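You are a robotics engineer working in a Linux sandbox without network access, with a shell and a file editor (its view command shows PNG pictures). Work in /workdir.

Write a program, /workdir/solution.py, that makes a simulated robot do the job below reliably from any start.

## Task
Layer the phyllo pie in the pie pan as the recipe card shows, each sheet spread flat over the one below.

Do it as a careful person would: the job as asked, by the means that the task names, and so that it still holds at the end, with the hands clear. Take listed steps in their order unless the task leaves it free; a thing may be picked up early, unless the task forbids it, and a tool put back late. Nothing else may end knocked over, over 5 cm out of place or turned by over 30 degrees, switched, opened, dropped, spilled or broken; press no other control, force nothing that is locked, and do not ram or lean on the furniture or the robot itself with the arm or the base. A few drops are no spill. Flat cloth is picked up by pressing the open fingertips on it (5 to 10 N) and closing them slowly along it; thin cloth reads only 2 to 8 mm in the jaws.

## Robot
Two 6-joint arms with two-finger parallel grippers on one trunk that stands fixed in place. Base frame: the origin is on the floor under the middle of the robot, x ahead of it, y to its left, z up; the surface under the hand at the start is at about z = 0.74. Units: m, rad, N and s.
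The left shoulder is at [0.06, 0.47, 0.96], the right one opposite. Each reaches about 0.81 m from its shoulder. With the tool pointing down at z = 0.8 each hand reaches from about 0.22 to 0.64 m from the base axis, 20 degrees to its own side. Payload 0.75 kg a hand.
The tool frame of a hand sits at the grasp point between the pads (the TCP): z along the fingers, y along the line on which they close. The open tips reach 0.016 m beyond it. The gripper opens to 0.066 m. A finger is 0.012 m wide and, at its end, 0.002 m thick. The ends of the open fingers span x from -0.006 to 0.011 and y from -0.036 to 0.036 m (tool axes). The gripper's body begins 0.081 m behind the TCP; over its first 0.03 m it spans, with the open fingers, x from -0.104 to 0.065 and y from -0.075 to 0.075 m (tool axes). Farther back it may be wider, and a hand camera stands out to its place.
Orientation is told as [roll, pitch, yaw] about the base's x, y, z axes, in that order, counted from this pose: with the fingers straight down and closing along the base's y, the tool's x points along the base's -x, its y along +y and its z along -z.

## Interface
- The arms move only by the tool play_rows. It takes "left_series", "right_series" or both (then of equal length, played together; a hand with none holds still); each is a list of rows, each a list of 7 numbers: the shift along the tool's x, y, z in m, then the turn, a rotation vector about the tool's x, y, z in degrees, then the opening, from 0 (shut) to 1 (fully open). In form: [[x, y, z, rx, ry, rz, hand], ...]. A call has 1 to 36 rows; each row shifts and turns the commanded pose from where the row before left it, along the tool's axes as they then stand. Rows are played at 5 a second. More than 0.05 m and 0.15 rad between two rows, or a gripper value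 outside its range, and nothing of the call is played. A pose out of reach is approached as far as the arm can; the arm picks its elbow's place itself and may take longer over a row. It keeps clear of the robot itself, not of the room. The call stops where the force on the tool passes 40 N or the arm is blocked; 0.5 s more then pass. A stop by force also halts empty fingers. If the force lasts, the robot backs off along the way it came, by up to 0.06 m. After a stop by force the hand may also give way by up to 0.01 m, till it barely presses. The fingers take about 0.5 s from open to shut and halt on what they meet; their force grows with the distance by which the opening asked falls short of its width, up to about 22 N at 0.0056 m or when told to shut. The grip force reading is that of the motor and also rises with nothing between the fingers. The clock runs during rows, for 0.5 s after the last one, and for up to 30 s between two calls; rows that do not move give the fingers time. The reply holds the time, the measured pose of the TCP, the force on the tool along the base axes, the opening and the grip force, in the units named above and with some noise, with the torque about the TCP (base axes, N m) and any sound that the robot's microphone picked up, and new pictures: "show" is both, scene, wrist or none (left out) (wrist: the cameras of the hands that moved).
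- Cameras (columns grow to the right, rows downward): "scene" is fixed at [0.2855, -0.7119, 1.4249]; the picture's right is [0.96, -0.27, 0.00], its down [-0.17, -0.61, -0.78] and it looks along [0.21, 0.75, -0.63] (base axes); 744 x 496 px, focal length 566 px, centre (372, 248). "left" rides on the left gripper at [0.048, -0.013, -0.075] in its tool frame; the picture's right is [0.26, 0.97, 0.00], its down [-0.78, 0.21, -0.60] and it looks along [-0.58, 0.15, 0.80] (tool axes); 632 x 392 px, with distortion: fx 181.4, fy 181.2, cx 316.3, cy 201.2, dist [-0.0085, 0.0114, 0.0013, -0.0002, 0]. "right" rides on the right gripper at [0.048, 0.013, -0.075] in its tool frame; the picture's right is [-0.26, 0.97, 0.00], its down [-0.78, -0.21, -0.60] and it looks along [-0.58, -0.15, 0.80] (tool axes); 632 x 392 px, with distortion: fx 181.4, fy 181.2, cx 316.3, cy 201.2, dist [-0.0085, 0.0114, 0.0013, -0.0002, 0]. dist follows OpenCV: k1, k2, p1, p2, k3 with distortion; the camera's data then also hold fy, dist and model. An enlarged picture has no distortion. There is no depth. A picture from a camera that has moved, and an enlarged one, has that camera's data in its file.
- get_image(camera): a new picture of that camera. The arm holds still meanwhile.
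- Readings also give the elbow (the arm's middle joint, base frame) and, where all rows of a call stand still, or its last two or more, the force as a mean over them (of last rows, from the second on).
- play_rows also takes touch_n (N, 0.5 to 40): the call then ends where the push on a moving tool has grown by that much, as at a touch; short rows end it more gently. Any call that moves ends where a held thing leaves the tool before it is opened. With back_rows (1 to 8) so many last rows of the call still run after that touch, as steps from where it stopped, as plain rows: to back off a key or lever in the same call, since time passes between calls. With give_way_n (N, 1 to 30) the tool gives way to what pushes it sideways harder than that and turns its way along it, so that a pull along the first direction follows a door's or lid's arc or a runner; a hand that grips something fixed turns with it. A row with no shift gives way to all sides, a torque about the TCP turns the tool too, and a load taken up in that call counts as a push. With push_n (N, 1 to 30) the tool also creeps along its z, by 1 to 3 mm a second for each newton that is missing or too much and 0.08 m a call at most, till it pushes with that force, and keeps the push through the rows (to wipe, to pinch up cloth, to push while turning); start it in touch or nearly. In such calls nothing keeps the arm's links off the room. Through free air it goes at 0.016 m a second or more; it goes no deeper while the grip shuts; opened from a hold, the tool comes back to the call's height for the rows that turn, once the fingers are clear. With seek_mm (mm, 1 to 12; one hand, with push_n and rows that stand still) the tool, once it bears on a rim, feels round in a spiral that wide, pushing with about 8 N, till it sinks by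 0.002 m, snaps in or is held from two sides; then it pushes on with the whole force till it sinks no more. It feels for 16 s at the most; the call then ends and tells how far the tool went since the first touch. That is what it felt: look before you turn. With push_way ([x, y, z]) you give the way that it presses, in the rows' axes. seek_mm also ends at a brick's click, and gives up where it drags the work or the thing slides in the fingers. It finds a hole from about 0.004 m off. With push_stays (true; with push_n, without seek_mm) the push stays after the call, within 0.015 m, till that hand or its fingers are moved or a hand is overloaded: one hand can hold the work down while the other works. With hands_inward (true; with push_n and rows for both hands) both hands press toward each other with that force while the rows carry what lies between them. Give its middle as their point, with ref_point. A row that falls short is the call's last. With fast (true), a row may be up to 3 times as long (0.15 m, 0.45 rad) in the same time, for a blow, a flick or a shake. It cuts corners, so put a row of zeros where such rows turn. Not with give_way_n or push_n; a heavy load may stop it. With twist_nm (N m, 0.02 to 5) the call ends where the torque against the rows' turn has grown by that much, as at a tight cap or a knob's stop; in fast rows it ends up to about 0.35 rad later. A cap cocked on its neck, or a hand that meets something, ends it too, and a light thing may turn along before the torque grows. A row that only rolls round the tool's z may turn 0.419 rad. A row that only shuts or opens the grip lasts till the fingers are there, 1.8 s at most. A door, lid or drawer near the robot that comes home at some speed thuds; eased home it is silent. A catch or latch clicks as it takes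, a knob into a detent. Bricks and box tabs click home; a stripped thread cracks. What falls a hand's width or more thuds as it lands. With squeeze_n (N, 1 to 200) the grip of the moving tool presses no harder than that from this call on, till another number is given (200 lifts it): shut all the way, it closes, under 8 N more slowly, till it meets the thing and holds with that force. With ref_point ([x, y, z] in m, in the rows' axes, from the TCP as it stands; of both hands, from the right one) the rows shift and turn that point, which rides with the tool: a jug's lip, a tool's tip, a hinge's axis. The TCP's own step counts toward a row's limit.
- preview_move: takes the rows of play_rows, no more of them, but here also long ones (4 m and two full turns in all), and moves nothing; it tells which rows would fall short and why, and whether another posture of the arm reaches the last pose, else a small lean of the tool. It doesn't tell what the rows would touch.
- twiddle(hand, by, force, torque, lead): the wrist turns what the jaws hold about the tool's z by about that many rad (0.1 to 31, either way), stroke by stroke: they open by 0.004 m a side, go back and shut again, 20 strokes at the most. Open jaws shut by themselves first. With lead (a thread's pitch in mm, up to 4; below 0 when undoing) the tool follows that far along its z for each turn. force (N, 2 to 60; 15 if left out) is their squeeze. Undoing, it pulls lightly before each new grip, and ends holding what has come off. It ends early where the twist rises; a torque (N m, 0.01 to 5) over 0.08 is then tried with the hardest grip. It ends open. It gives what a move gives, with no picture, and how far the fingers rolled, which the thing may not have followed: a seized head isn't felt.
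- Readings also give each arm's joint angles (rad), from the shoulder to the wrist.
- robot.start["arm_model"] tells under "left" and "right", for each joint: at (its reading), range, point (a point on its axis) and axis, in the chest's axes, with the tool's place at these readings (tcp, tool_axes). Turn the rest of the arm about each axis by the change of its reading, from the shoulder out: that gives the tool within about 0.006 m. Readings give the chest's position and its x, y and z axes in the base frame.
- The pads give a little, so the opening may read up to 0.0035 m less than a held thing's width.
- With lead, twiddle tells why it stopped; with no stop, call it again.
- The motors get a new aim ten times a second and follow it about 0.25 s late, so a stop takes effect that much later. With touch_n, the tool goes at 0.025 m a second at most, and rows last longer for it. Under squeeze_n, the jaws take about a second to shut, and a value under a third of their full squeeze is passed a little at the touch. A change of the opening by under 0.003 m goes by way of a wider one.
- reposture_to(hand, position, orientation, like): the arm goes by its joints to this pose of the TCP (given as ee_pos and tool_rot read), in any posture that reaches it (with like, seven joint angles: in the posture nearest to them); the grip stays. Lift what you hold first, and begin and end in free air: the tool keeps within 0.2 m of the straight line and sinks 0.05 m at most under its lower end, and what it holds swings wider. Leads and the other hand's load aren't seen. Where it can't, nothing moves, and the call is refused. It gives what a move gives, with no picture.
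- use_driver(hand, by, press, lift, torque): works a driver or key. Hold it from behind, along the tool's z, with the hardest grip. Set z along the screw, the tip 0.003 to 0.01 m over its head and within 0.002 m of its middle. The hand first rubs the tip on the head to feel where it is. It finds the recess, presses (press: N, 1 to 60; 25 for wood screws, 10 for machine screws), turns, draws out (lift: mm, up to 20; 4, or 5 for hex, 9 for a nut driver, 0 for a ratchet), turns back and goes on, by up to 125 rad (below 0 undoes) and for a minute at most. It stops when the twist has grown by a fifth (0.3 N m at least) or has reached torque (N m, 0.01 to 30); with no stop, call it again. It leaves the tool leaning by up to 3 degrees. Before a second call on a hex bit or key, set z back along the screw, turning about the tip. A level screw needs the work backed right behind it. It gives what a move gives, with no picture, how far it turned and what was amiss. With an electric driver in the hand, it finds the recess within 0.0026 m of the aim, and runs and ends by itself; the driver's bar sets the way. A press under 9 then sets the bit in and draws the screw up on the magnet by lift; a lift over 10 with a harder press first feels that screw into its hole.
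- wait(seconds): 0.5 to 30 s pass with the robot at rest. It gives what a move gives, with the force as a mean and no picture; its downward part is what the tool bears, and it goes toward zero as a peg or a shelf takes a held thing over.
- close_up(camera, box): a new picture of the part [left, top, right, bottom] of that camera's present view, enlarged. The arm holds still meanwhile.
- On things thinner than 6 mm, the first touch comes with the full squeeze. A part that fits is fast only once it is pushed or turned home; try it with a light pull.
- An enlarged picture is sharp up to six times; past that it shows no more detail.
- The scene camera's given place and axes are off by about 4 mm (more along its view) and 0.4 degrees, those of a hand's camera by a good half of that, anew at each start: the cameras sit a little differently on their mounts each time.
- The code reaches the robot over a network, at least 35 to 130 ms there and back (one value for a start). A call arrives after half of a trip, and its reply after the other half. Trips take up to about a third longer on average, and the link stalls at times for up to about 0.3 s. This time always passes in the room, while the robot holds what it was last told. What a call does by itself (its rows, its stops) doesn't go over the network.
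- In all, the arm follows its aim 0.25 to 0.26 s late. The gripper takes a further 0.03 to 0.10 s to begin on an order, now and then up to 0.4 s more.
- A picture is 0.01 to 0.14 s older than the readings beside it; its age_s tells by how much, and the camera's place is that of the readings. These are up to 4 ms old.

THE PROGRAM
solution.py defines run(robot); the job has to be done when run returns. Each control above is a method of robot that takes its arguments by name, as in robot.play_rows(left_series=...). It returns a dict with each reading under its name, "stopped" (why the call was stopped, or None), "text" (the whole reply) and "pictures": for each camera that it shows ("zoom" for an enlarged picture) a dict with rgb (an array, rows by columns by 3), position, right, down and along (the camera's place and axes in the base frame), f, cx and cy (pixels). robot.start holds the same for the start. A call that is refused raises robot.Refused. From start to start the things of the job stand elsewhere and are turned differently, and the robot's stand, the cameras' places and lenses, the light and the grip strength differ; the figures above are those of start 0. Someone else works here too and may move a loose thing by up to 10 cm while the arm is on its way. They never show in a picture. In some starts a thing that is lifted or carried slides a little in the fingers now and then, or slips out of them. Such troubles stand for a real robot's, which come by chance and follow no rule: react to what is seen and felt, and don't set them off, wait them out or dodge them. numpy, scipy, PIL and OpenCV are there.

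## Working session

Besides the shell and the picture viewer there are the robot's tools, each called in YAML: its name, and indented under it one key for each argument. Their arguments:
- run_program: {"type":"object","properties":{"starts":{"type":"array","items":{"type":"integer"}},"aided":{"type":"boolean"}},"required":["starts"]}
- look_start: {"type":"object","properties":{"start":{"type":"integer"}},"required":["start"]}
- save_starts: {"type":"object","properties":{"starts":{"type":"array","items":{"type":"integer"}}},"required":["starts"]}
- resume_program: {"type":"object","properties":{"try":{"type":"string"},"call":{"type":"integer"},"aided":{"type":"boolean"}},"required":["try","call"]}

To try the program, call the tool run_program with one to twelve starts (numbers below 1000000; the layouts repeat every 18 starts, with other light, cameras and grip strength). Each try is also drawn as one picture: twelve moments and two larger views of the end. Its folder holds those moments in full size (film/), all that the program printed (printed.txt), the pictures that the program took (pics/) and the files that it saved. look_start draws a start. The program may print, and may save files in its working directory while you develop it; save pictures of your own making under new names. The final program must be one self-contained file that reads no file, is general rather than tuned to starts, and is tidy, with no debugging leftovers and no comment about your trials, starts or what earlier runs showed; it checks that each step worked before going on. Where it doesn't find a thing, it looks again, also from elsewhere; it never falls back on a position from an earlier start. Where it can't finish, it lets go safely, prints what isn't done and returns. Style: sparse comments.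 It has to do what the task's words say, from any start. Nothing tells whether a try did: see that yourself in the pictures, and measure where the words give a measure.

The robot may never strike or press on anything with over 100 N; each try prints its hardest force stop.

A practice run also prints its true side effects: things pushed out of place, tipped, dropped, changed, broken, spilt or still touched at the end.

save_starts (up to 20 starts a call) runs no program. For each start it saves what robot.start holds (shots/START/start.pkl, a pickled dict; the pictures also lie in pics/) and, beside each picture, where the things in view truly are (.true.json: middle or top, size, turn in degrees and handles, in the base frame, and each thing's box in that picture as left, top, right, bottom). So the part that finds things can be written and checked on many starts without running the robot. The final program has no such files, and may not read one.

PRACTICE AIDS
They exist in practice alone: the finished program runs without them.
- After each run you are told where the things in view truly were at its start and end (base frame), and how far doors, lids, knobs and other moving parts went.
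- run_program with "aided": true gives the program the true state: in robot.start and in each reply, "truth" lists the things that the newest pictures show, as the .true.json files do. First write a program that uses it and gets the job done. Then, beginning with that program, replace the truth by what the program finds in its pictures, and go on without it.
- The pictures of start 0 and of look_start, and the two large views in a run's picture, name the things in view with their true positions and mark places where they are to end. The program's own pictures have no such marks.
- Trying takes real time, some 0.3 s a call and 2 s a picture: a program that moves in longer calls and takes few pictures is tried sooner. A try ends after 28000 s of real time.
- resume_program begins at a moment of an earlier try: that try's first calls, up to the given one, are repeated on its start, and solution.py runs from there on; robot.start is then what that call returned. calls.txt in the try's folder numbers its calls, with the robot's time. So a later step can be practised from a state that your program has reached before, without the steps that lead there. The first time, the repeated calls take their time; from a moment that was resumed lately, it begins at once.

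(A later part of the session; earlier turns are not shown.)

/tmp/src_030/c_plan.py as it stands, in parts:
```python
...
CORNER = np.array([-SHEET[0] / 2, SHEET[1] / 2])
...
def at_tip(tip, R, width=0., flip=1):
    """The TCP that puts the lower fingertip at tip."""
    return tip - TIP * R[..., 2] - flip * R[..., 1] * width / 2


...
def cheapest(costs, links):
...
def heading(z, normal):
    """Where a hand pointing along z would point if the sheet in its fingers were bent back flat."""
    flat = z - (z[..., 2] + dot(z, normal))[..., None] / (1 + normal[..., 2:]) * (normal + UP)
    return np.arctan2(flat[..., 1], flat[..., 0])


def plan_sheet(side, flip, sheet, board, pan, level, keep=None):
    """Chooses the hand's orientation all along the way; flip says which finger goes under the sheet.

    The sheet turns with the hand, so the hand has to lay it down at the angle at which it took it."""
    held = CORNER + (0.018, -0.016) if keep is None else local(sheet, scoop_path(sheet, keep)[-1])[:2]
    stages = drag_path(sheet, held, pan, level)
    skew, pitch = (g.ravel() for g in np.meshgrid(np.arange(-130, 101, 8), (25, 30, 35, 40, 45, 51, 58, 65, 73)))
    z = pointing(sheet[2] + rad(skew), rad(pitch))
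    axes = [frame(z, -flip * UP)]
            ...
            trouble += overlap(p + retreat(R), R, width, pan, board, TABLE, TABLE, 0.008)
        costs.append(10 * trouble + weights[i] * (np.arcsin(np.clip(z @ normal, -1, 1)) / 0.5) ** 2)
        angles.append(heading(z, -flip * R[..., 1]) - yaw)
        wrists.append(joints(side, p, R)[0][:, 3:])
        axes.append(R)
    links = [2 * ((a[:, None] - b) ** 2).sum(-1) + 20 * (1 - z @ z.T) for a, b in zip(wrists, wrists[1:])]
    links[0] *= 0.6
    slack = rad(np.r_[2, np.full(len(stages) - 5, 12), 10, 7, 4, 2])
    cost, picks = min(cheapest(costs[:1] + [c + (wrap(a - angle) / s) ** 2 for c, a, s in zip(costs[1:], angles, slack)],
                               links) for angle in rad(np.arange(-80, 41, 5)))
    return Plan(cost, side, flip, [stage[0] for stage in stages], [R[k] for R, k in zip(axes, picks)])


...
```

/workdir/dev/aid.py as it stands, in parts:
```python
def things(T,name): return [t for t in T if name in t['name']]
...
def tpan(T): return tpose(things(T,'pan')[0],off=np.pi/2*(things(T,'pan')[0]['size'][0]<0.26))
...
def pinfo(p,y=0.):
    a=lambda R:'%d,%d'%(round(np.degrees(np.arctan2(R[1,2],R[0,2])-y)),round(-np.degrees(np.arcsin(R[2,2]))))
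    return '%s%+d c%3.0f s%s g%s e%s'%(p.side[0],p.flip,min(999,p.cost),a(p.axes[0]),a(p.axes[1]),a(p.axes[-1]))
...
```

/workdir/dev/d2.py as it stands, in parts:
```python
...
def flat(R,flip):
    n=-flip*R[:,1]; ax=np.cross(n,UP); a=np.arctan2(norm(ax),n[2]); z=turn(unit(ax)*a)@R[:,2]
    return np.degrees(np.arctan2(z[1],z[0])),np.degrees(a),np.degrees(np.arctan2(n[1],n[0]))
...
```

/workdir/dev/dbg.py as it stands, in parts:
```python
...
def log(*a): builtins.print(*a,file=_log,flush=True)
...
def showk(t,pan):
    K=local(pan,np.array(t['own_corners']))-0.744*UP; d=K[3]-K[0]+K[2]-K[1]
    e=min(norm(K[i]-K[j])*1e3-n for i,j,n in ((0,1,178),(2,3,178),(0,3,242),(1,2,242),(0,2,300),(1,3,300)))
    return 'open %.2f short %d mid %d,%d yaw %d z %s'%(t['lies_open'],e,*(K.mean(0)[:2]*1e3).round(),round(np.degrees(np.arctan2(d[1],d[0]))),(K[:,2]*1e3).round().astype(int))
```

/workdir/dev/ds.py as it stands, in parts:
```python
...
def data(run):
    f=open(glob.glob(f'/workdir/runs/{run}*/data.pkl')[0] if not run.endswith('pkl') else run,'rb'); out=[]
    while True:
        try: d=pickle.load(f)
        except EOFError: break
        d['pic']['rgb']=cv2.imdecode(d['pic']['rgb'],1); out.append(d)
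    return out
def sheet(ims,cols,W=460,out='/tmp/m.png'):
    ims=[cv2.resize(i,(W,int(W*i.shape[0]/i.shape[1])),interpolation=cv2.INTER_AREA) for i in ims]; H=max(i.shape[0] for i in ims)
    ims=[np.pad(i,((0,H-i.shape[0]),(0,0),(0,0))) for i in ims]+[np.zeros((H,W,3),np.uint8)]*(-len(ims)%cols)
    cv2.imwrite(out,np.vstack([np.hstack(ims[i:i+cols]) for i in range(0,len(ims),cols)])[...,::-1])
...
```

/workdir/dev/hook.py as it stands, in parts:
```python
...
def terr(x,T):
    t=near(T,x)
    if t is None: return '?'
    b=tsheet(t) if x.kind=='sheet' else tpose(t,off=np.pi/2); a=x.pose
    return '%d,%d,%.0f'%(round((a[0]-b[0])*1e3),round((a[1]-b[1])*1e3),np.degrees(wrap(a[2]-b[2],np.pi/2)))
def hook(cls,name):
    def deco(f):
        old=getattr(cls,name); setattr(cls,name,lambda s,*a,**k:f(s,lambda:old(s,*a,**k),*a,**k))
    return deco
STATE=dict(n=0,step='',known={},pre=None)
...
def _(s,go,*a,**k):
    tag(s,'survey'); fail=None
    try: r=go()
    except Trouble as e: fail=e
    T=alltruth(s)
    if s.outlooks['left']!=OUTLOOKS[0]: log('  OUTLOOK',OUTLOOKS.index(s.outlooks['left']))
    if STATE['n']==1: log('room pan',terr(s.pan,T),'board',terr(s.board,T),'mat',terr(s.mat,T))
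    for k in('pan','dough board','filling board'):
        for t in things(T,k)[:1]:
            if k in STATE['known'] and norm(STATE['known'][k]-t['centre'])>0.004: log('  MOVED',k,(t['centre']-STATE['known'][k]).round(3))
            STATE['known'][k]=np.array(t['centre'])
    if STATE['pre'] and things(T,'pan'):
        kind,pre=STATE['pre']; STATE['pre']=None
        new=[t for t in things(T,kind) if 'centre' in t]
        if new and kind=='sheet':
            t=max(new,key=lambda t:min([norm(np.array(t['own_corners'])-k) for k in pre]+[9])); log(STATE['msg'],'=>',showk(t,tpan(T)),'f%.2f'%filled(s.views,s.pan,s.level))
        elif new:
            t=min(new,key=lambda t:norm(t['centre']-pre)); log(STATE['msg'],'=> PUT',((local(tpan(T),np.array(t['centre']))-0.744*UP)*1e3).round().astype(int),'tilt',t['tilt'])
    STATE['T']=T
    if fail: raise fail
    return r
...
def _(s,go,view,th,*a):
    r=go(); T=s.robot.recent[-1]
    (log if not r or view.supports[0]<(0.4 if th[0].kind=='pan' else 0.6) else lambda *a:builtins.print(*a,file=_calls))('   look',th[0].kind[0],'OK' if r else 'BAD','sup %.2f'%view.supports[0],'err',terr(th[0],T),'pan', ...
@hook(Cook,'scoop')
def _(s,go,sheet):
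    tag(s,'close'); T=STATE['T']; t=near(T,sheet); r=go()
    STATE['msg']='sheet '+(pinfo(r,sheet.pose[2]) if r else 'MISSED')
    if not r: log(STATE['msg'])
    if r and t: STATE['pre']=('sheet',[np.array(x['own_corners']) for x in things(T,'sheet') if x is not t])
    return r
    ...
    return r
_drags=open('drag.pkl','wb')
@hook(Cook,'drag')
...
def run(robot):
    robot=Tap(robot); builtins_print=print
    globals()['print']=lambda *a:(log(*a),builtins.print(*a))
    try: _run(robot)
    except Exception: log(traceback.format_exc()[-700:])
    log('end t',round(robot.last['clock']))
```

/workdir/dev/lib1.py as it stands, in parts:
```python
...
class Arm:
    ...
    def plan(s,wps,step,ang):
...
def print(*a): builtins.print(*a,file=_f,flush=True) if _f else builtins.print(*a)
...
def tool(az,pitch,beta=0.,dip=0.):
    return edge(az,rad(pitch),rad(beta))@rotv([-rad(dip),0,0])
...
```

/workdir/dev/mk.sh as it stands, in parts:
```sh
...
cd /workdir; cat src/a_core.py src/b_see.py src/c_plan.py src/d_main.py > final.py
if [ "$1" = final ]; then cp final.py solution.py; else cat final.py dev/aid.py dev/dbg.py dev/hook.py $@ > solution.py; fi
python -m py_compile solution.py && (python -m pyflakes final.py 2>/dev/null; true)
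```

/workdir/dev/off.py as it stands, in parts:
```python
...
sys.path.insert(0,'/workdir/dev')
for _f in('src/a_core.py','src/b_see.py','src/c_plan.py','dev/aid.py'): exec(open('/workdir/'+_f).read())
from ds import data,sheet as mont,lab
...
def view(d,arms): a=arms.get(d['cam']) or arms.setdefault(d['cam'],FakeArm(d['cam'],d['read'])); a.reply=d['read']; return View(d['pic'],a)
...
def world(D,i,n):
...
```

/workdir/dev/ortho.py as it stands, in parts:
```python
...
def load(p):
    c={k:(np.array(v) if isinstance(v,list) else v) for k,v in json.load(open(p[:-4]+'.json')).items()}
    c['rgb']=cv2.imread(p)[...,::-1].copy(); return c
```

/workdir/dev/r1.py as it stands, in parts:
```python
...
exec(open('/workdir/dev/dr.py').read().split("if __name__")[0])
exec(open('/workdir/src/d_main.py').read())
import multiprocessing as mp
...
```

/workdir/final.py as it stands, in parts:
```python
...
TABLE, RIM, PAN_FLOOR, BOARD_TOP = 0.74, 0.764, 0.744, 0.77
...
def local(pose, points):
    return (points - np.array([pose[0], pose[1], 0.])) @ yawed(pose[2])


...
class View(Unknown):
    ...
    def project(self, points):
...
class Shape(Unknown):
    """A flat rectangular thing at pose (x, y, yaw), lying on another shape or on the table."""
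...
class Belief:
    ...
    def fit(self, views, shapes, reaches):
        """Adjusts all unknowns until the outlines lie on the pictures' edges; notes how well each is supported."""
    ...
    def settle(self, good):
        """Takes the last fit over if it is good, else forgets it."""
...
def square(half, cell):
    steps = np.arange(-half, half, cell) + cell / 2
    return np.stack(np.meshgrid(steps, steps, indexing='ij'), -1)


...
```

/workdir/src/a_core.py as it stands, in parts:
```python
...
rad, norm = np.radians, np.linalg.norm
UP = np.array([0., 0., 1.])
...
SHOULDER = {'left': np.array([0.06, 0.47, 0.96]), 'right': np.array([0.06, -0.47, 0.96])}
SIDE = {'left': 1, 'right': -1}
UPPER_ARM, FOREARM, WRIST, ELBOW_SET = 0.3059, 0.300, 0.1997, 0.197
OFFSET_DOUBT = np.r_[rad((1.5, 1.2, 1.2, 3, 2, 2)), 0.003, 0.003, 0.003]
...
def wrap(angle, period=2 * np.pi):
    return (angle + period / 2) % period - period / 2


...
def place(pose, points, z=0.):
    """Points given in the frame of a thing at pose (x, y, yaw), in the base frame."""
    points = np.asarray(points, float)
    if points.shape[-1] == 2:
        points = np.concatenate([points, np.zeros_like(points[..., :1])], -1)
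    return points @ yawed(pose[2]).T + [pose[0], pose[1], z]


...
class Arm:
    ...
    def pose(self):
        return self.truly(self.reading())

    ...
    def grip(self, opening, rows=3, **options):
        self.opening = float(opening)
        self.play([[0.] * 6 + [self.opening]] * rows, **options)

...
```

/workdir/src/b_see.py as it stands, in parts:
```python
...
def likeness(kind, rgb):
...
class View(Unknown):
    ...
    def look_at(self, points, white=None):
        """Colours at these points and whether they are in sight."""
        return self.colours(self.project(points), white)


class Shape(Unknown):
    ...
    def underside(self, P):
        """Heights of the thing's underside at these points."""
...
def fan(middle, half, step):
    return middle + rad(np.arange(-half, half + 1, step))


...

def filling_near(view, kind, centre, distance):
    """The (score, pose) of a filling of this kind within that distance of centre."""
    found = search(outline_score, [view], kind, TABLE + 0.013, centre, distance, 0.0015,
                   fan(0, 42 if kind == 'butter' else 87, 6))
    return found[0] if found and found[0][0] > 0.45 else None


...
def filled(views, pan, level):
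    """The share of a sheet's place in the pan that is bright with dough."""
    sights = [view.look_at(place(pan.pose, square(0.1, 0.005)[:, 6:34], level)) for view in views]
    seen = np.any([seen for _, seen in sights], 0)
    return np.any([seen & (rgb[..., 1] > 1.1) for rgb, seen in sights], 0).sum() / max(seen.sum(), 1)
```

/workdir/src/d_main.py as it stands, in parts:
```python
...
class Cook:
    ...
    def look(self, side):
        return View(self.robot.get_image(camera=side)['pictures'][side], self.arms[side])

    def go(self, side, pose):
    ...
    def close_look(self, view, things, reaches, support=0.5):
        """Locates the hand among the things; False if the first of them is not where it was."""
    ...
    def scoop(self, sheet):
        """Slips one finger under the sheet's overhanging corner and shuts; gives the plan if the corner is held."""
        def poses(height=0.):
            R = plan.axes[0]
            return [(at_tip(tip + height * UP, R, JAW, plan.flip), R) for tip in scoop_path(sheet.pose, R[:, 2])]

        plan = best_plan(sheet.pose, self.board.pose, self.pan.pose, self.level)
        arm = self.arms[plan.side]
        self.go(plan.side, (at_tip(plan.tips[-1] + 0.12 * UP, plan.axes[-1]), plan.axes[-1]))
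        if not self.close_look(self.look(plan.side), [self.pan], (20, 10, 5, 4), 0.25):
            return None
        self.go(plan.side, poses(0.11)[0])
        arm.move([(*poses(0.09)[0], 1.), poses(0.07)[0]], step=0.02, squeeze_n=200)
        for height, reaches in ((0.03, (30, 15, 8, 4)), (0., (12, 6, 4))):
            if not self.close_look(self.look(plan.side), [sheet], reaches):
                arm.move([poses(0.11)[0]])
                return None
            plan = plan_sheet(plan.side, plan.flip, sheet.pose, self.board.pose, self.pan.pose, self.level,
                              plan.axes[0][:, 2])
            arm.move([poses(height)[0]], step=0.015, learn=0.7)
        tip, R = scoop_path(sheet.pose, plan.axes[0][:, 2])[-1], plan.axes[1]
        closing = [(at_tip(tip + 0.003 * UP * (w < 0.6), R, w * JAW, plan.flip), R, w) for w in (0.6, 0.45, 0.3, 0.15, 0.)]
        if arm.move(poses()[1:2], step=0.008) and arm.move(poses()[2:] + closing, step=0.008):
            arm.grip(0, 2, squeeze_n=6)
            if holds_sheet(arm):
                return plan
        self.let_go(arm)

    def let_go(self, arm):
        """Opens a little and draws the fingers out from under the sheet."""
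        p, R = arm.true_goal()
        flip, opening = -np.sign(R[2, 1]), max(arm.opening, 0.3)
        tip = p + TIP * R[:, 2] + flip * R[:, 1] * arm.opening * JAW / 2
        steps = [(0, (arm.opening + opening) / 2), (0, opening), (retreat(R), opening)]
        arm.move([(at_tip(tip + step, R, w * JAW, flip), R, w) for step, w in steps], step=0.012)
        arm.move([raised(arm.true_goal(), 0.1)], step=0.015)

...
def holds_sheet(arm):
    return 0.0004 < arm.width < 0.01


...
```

```bash
cd /workdir && export OMP_NUM_THREADS=1 OPENBLAS_NUM_THREADS=1; python - <<'E'
s=open('src/d_main.py').read()
s=s.replace('''        self.go(plan.side, (at_tip(plan.tips[-1] + 0.12 * UP, plan.axes[-1]), plan.axes[-1]))
        if not self.close_look(self.look(plan.side), [self.pan], (20, 10, 5, 4), 0.25):
            return None
''','')
s=s.replace("arm.grip(0, 2, squeeze_n=6)","arm.grip(0, 2)")
s=s.replace('''    def let_go(self, arm):''','''    def swivel(self, view, sheet):
        """By how much the grip has turned the sheet about its corner."""
        turned = Shape('sheet', sheet.pose, self.board)
        swing = np.r_[np.cross(UP, place((0, 0, sheet.pose[2]), -CORNER))[:2], 1]
        turned.spread = np.diag(np.square((0.006, 0.006, 0))) + 0.08 ** 2 * np.outer(swing, swing)
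        self.belief.fit([view], self.room, (6, 3))
        self.belief.fit([view], [turned], (12, 8, 4, 3))
        angle = (turned.pose[2] - sheet.pose[2]) * (turned.support > 0.45)
        self.belief.settle(False)
        return angle

    def let_go(self, arm):''')
s=s.replace('''            if holds_sheet(arm):
                return plan
        self.let_go(arm)
''','''            if holds_sheet(arm):
                swivel = self.swivel(self.look(OTHER[plan.side]), sheet)
                return plan_sheet(plan.side, plan.flip, sheet.pose, self.board.pose, self.pan.pose, self.level,
                                  plan.axes[0][:, 2], (arm.pose()[1], sheet.pose[2] + swivel))
        self.let_go(arm)
''')
open('src/d_main.py','w').write(s)
s=open('src/a_core.py').read()
s=s.replace("SIDE = {'left': 1, 'right': -1}\n","SIDE, OTHER = {'left': 1, 'right': -1}, {'left': 'right', 'right': 'left'}\n")
open('src/a_core.py','w').write(s)
s=open('src/c_plan.py').read()
s=s.replace("def plan_sheet(side, flip, sheet, board, pan, level, keep=None):","def plan_sheet(side, flip, sheet, board, pan, level, keep=None, gripped=None):")
s=s.replace('''    cost, picks = min(cheapest(costs[:1] + [c + (wrap(a - angle) / s) ** 2 for c, a, s in zip(costs[1:], angles, slack)],
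                               links) for angle in rad(np.arange(-80, 41, 5)))
''','''    choices = rad(np.arange(-80, 41, 5))
    if gripped:
        R, yaw = gripped
        costs[1], choices = 2e3 * (1 - z @ R[:, 2]), [heading(R[:, 2], -flip * R[:, 1]) - yaw]
        slack[0] = np.inf
    cost, picks = min(cheapest(costs[:1] + [c + (wrap(a - angle) / s) ** 2 for c, a, s in zip(costs[1:], angles, slack)],
                               links) for angle in choices)
''')
open('src/c_plan.py','w').write(s)
E
cat > dev/g1.py <<'E'
def GRIPLOOK(c,sheet,d,K,arm,ts):
    v=view(d,c.arms); dd=K[2]-K[3]; true=np.arctan2(dd[1],dd[0])+np.pi/2-ts[2]
    return np.degrees(true),np.degrees(c.swivel(v,sheet)-true)
E
python dev/r1.py "QUIET=True;exec(open('dev/g1.py').read())" 030 025 | head -1; python - <<'E'
import pickle,numpy as np
R=pickle.load(open('/tmp/r1.pkl','rb'))
print([(x[0],x[1],round(x[8]),round(x[9],1)) for r in R for x in r[1] if abs(x[9])>1.5 or abs(x[8])>5])
E
cat dev/t20.py dev/lg.sh
```

```text
69 drags: x y z yaw median [-0.7  0.9 -0.9  1.4 -0.2  0.3] std [4.  2.2 2.2 5.2 2.6 1.1] mad [3.2 1.8 2.  2.8 1.4 0.7] time 5.0
[(41, 0, -4, np.float64(1.8)), (41, 1, -4, np.float64(2.3)), (49, 1, -11, np.float64(4.0)), (49, 2, -6, np.float64(1.7)), (50, 1, -2, np.float64(1.8)), (50, 2, -2, np.float64(1.7)), (51, 0, -7, np.float64(0.6)), (51, 2, 6, np.float64(-1.6)), (52, 1, -7, np.float64(3.1)), (39, 0, -1, np.float64(1.7)), (39, 2, -3, np.float64(3.0)), (41, 0, -5, np.float64(2.7)), (41, 1, -5, np.float64(3.1)), (44, 0, 4, np.float64(-2.9)), (45, 2, -3, np.float64(1.6))]
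exec(open('/workdir/dev/off.py').read())
import multiprocessing as mp
def tw(P,st): a=np.degrees([heading(R[:,2],-P.flip*R[:,1])-s[1] for R,s in zip(P.axes[1:],st)]); return a[0],wrap(a-a[0],360)
def one(n):
    T=layout(n); pan,board=tpan(T),tboard(T); out=['L%d pan %s %.0f board %s %.0f'%(n,(pan[:2]*1e3).round(),np.degrees(pan[2]),(board[:2]*1e3).round(),np.degrees(board[2]))]
    for i in (0,1,2):
        s=np.r_[place(board,(-0.019,0.035-0.035*i))[:2],board[2]]; lv=PAN_FLOOR+0.006*i
        PP=sorted((plan_sheet(a,f,s,board,pan,lv) for a in SIDE for f in(1,-1)),key=lambda p:p.cost); st=drag_path(s,CORNER+(0.018,-0.016),pan,lv)
        if PP[0].cost>float(sys.argv[1]): out.append('   %d A%s '%(i,(place(s,CORNER)[:2]*1e3).round())+' | '.join('%s d%d'%(pinfo(P,s[2]),tw(P,st)[1][-1]) for P in PP[:3]))
    return '\n'.join(out)
if __name__=='__main__':
    with mp.Pool(2) as p:
        for x in p.imap(one,range(18)): print(x)
#!/bin/bash
for d in $(ls -d /workdir/runs/$1_start* | sort -t t -k4 -V); do echo "== $(basename $d)"; grep -v "${2:-^zzz}" $d/log.txt | cut -c1-${3:-150}; done
```

```bash
cd /workdir && export OMP_NUM_THREADS=1 OPENBLAS_NUM_THREADS=1; python - <<'E'
s=open('src/d_main.py').read()
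old=s[s.index('    def swivel('):s.index('    def let_go')]
s=s.replace(old,'')
s=s.replace('''                swivel = self.swivel(self.look(OTHER[plan.side]), sheet)
''','''                view = self.look(OTHER[plan.side])
                self.close_look(view, [self.mat], (6, 3), 0.3)
''').replace("sheet.pose[2] + swivel))","sheet.pose[2] + swivel(view, sheet)))")
open('src/d_main.py','w').write(s)
s=open('src/b_see.py').read()
s=s.replace('''def filling_near(''','''def swivel(view, sheet):
    """By how much the sheet has been turned about its near left corner, judged by its left edge."""
    angle, aside, along = np.meshgrid(fan(0, 16, 0.5), np.arange(-0.008, 0.009, 0.001), np.arange(0.05, 0.23, 0.004))
    sights = []
    for side in (-0.003, 0.003):
        P = place(sheet.pose, CORNER + np.stack([along, along * np.tan(angle) + aside + side], -1))
        sights.append(view.look_at(P + sheet.underside(P)[..., None] * UP))
    (inner, seen), (outer, _) = sights
    edge = (seen * (inner - outer)[..., 1].clip(0) / inner[..., 1].clip(1) * likeness('sheet', inner)).mean(-1)
    return angle[..., 0].flat[edge.argmax()] if edge.max() > 0.1 else 0.


def filling_near(''')
open('src/b_see.py','w').write(s)
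E
cat > dev/g1.py <<'E'
def GRIPLOOK(c,sheet,d,K,arm,ts):
    v=view(d,c.arms); dd=K[2]-K[3]; true=np.arctan2(dd[1],dd[0])+np.pi/2-ts[2]; a=swivel(v,sheet)
    ok=c.close_look(v,[c.mat],(6,3),0.3); dd=K[3]-K[1]*0-K[0]
    return np.degrees(true),np.degrees(swivel(v,sheet)-true),np.degrees(a-true),np.degrees(np.arctan2(dd[1],dd[0])-ts[2]-true),ok
E
python dev/r1.py "QUIET=True;exec(open('dev/g1.py').read())" 030 025 | head -1; python - <<'E'
import pickle,numpy as np
R=pickle.load(open('/tmp/r1.pkl','rb'))
print([(x[0],x[1],round(x[8]),*np.round(x[9:],1).tolist()) for r in R for x in r[1] if abs(x[9])>2 or abs(x[8])>5 or not x[-1]])
E
```

```text
69 drags: x y z yaw median [-0.3  1.  -1.   1.4 -0.2  0.8  0.8  2.   1. ] std [4.1 2.2 2.1 5.2 2.6 1.5 1.4 0.6 0. ] mad [3.8 2.1 2.1 2.8 1.4 0.8 0.8 0.5 0. ] time 6.0
[(39, 2, -1, 2.2, 2.2, 1.8, 1.0), (43, 2, 2, 2.1, 1.1, 2.3, 1.0), (49, 1, -11, 1.7, 1.7, 1.9, 1.0), (49, 2, -6, 0.6, 0.6, 1.6, 1.0), (50, 2, -2, 2.2, 1.7, 2.3, 1.0), (51, 0, -7, 0.4, 0.4, 1.5, 1.0), (51, 1, 0, 2.8, 2.8, 3.3, 1.0), (51, 2, 6, -3.1, -3.1, 3.1, 1.0), (52, 1, -7, 0.5, 1.0, 0.4, 1.0), (39, 0, -1, 2.5, 3.0, 2.7, 1.0), (39, 2, -3, 2.3, 2.8, 2.0, 1.0), (41, 1, -5, 0.5, 0.5, 1.3, 1.0), (44, 0, 4, -9.8, -8.3, 3.0, 1.0), (45, 2, -3, 2.7, 2.2, 3.0, 1.0)]
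```

```bash
cd /workdir && cat > dev/v1.py <<'E'
exec(open('/workdir/dev/dr.py').read().split("if __name__")[0])
ims=[]
for a in sys.argv[2:]:
    run,i,ks=a.split('/'); D=data(run); n=int(run.split('start')[1]); tag=sorted({d['tag'] for d in D if 'drag' in d['tag']})[int(i)]
    P=[d for d in D if d['tag']==tag]
    for k in ks:
        d=P[int(k)]; v=view(d,{}); pan=tpan(world(D,0,n)); c=v.project(place(pan,[(0,float(sys.argv[1]))],RIM))[0].astype(int)
        im=np.pad(d['pic']['rgb'],((100,100),(100,100),(0,0)))[c[1]+100-75:c[1]+100+75,c[0]+100-90:c[0]+100+90]
        ims.append(lab(cv2.resize(im,None,fx=2,fy=2,interpolation=cv2.INTER_CUBIC),a[9:]+k))
mont(ims,min(4,len(ims)),330)
E
python dev/v1.py -0.2 025_start44/0/0 030_start51/2/0 030_start44/0/0
```

```text
(no output)
```

View /tmp/m.png

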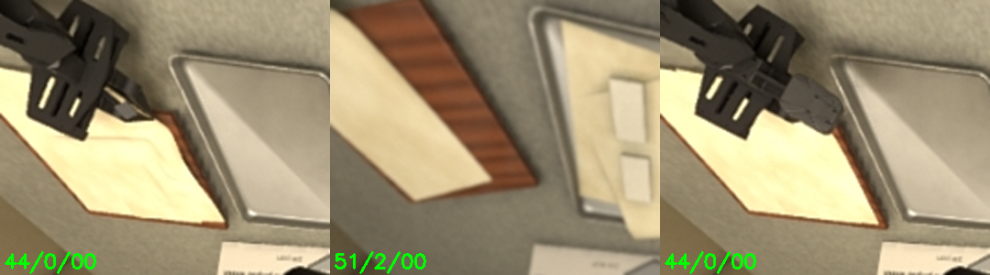

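```bash
cd /workdir && export OMP_NUM_THREADS=1 OPENBLAS_NUM_THREADS=1; python - <<'E'
s=open('src/b_see.py').read()
s=s.replace("np.arange(-0.008, 0.009, 0.001), np.arange(0.05, 0.23, 0.004))","np.arange(-0.006, 0.007, 0.001), np.arange(0.1, 0.235, 0.003))")
open('src/b_see.py','w').write(s)
s=open('src/d_main.py').read()
s=s.replace('''                view = self.look(OTHER[plan.side])
                self.close_look(view, [self.mat], (6, 3), 0.3)
''','''                yaw = sheet.pose[2] + swivel(self.look(OTHER[plan.side]), sheet)
''').replace("sheet.pose[2] + swivel(view, sheet)))","yaw))")
open('src/d_main.py','w').write(s)
s=open('dev/hook.py').read()
s=s.replace("'tw',np.degrees(view.tool.T@view.fix[:3]).round(1),'sh',(view.fix[3:]*1e3).round().astype(int))","'rest',np.degrees(view.value[:3]).round(1),(view.value[3:]*1e3).round().astype(int))")
s=s.replace("not r or view.supports[0]<(0.4 if th[0].kind=='pan' else 0.6)","not r or th[0].support<0.5").replace("%view.supports[0]","%th[0].support")
s=s.replace("_drags=open(","_swivel=swivel\ndef swivel(v,sh): a=_swivel(v,sh); STATE['sw']=np.degrees(a); return a\n_drags=open(")
s=s.replace("(pinfo(r,sheet.pose[2]) if r else 'MISSED')","(pinfo(r,sheet.pose[2])+' sw%d'%round(STATE['sw']) if r else 'MISSED')")
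s=s.replace("if STATE['n']==1: log('room pan',terr(s.pan,T),'board',terr(s.board,T),'mat',terr(s.mat,T))","if s.room is not STATE.get('room') and s.room: STATE['room']=s.room; log('room pan',terr(s.pan,T),'board',terr(s.board,T),'mat',terr(s.mat,T))")
s=s.replace("'f%.2f'%filled(s.views,s.pan,s.level))","'f%.2f'%filled(s.views,s.pan,s.level))")
s=s.replace("((local(tpan(T),np.array(t['centre']))-0.744*UP)*1e3).round().astype(int),'tilt',t['tilt'])","((local(tpan(T),np.array(t['centre']))-0.744*UP)*1e3).round().astype(int),'t%d y%d'%(t['tilt'],round(wrap(t['yaw']+90-np.degrees(tpan(T)[2]),180))))")
s=s.replace("    log('end t',round(robot.last['clock']))","""    T=STATE['T']; pan=tpan(T); S=sorted([t for t in things(T,'sheet') if 'own_corners' in t],key=lambda t:t['centre'][2])
    log('end t',round(robot.last['clock']),' | '.join(' '.join(showk(t,pan).split()[i] for i in(1,5,7)) for t in S))""")
open('dev/hook.py','w').write(s)
E
cat > dev/g1.py <<'E'
def GRIPLOOK(c,sheet,d,K,arm,ts):
    v=view(d,c.arms); dd=K[2]-K[3]; true=np.arctan2(dd[1],dd[0])+np.pi/2-ts[2]; a=swivel(v,sheet)
    return np.degrees(true),np.degrees(a-true)
E
python dev/r1.py "QUIET=True;exec(open('dev/g1.py').read())" 030 025 | head -1; python - <<'E'
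import pickle,numpy as np
R=pickle.load(open('/tmp/r1.pkl','rb'))
print([(x[0],x[1],round(x[8]),*np.round(x[9:],1).tolist()) for r in R for x in r[1] if abs(x[9])>2.5 or abs(x[8])>5])
E
python dev/t20.py 25 | grep -B1 '^  '; dev/mk.sh
```

```text
69 drags: x y z yaw median [-0.7  0.9 -0.9  1.4 -0.2  0.1] std [4.  2.2 2.2 5.2 2.6 0.9] mad [3.2 1.8 2.  2.8 1.4 0.7] time 6.0
[(49, 1, -11, 2.2), (49, 2, -6, 0.6), (51, 0, -7, -0.6), (51, 2, 6, -4.1), (52, 1, -7, 0.5), (41, 1, -5, 0.0)]
L5 pan [472. -52.] 0 board [ 405. -327.] 2
   1 A[ 262. -243.] r+1 c 32 s-82,58 g-2,73 e-18,35 d1 | r-1 c136 s-66,58 g-18,73 e-26,40 d1 | l+1 c215 s-82,30 g-82,30 e-82,35 d2
   2 A[ 263. -278.] r+1 c 32 s-82,58 g-2,73 e-18,35 d1 | r-1 c141 s-66,58 g-18,73 e-26,40 d1 | l+1 c601 s-82,25 g-74,30 e-74,35 d2
L6 pan [418.  52.] 1 board [ 462. -274.] -23
   0 A[ 382. -105.] r+1 c 26 s14,35 g22,30 e62,58 d0 | r-1 c 31 s14,35 g54,35 e78,35 d0 | l-1 c 32 s6,40 g-34,45 e-10,58 d0
L7 pan [434.  39.] 6 board [ 476. -277.] 17
   0 A[ 306. -199.] r+1 c 26 s-58,45 g-10,40 e-10,65 d1 | l+1 c 41 s-82,40 g-82,40 e-90,40 d2 | r-1 c 52 s14,58 g6,35 e6,58 d0
--
L12 pan [400. 123.] 0 board [ 438. -176.] -14
   0 A[332. -22.] l-1 c 31 s6,51 g-34,51 e-18,73 d0 | r+1 c 49 s14,45 g46,30 e78,51 d3 | l+1 c 60 s14,45 g-74,40 e-58,40 d1
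--
L15 pan [444.  71.] -4 board [ 440. -260.] 13
   1 A[ 284. -205.] r+1 c 38 s-74,51 g22,51 e6,40 d6 | l+1 c 88 s-82,40 g-90,35 e-106,35 d0 | r-1 c145 s-66,58 g22,51 e6,40 d6
   2 A[ 291. -239.] r+1 c 42 s-66,51 g14,45 e6,45 d7 | r-1 c151 s-58,58 g14,45 e6,40 d9 | l+1 c218 s-74,25 g-82,30 e-98,35 d1
```

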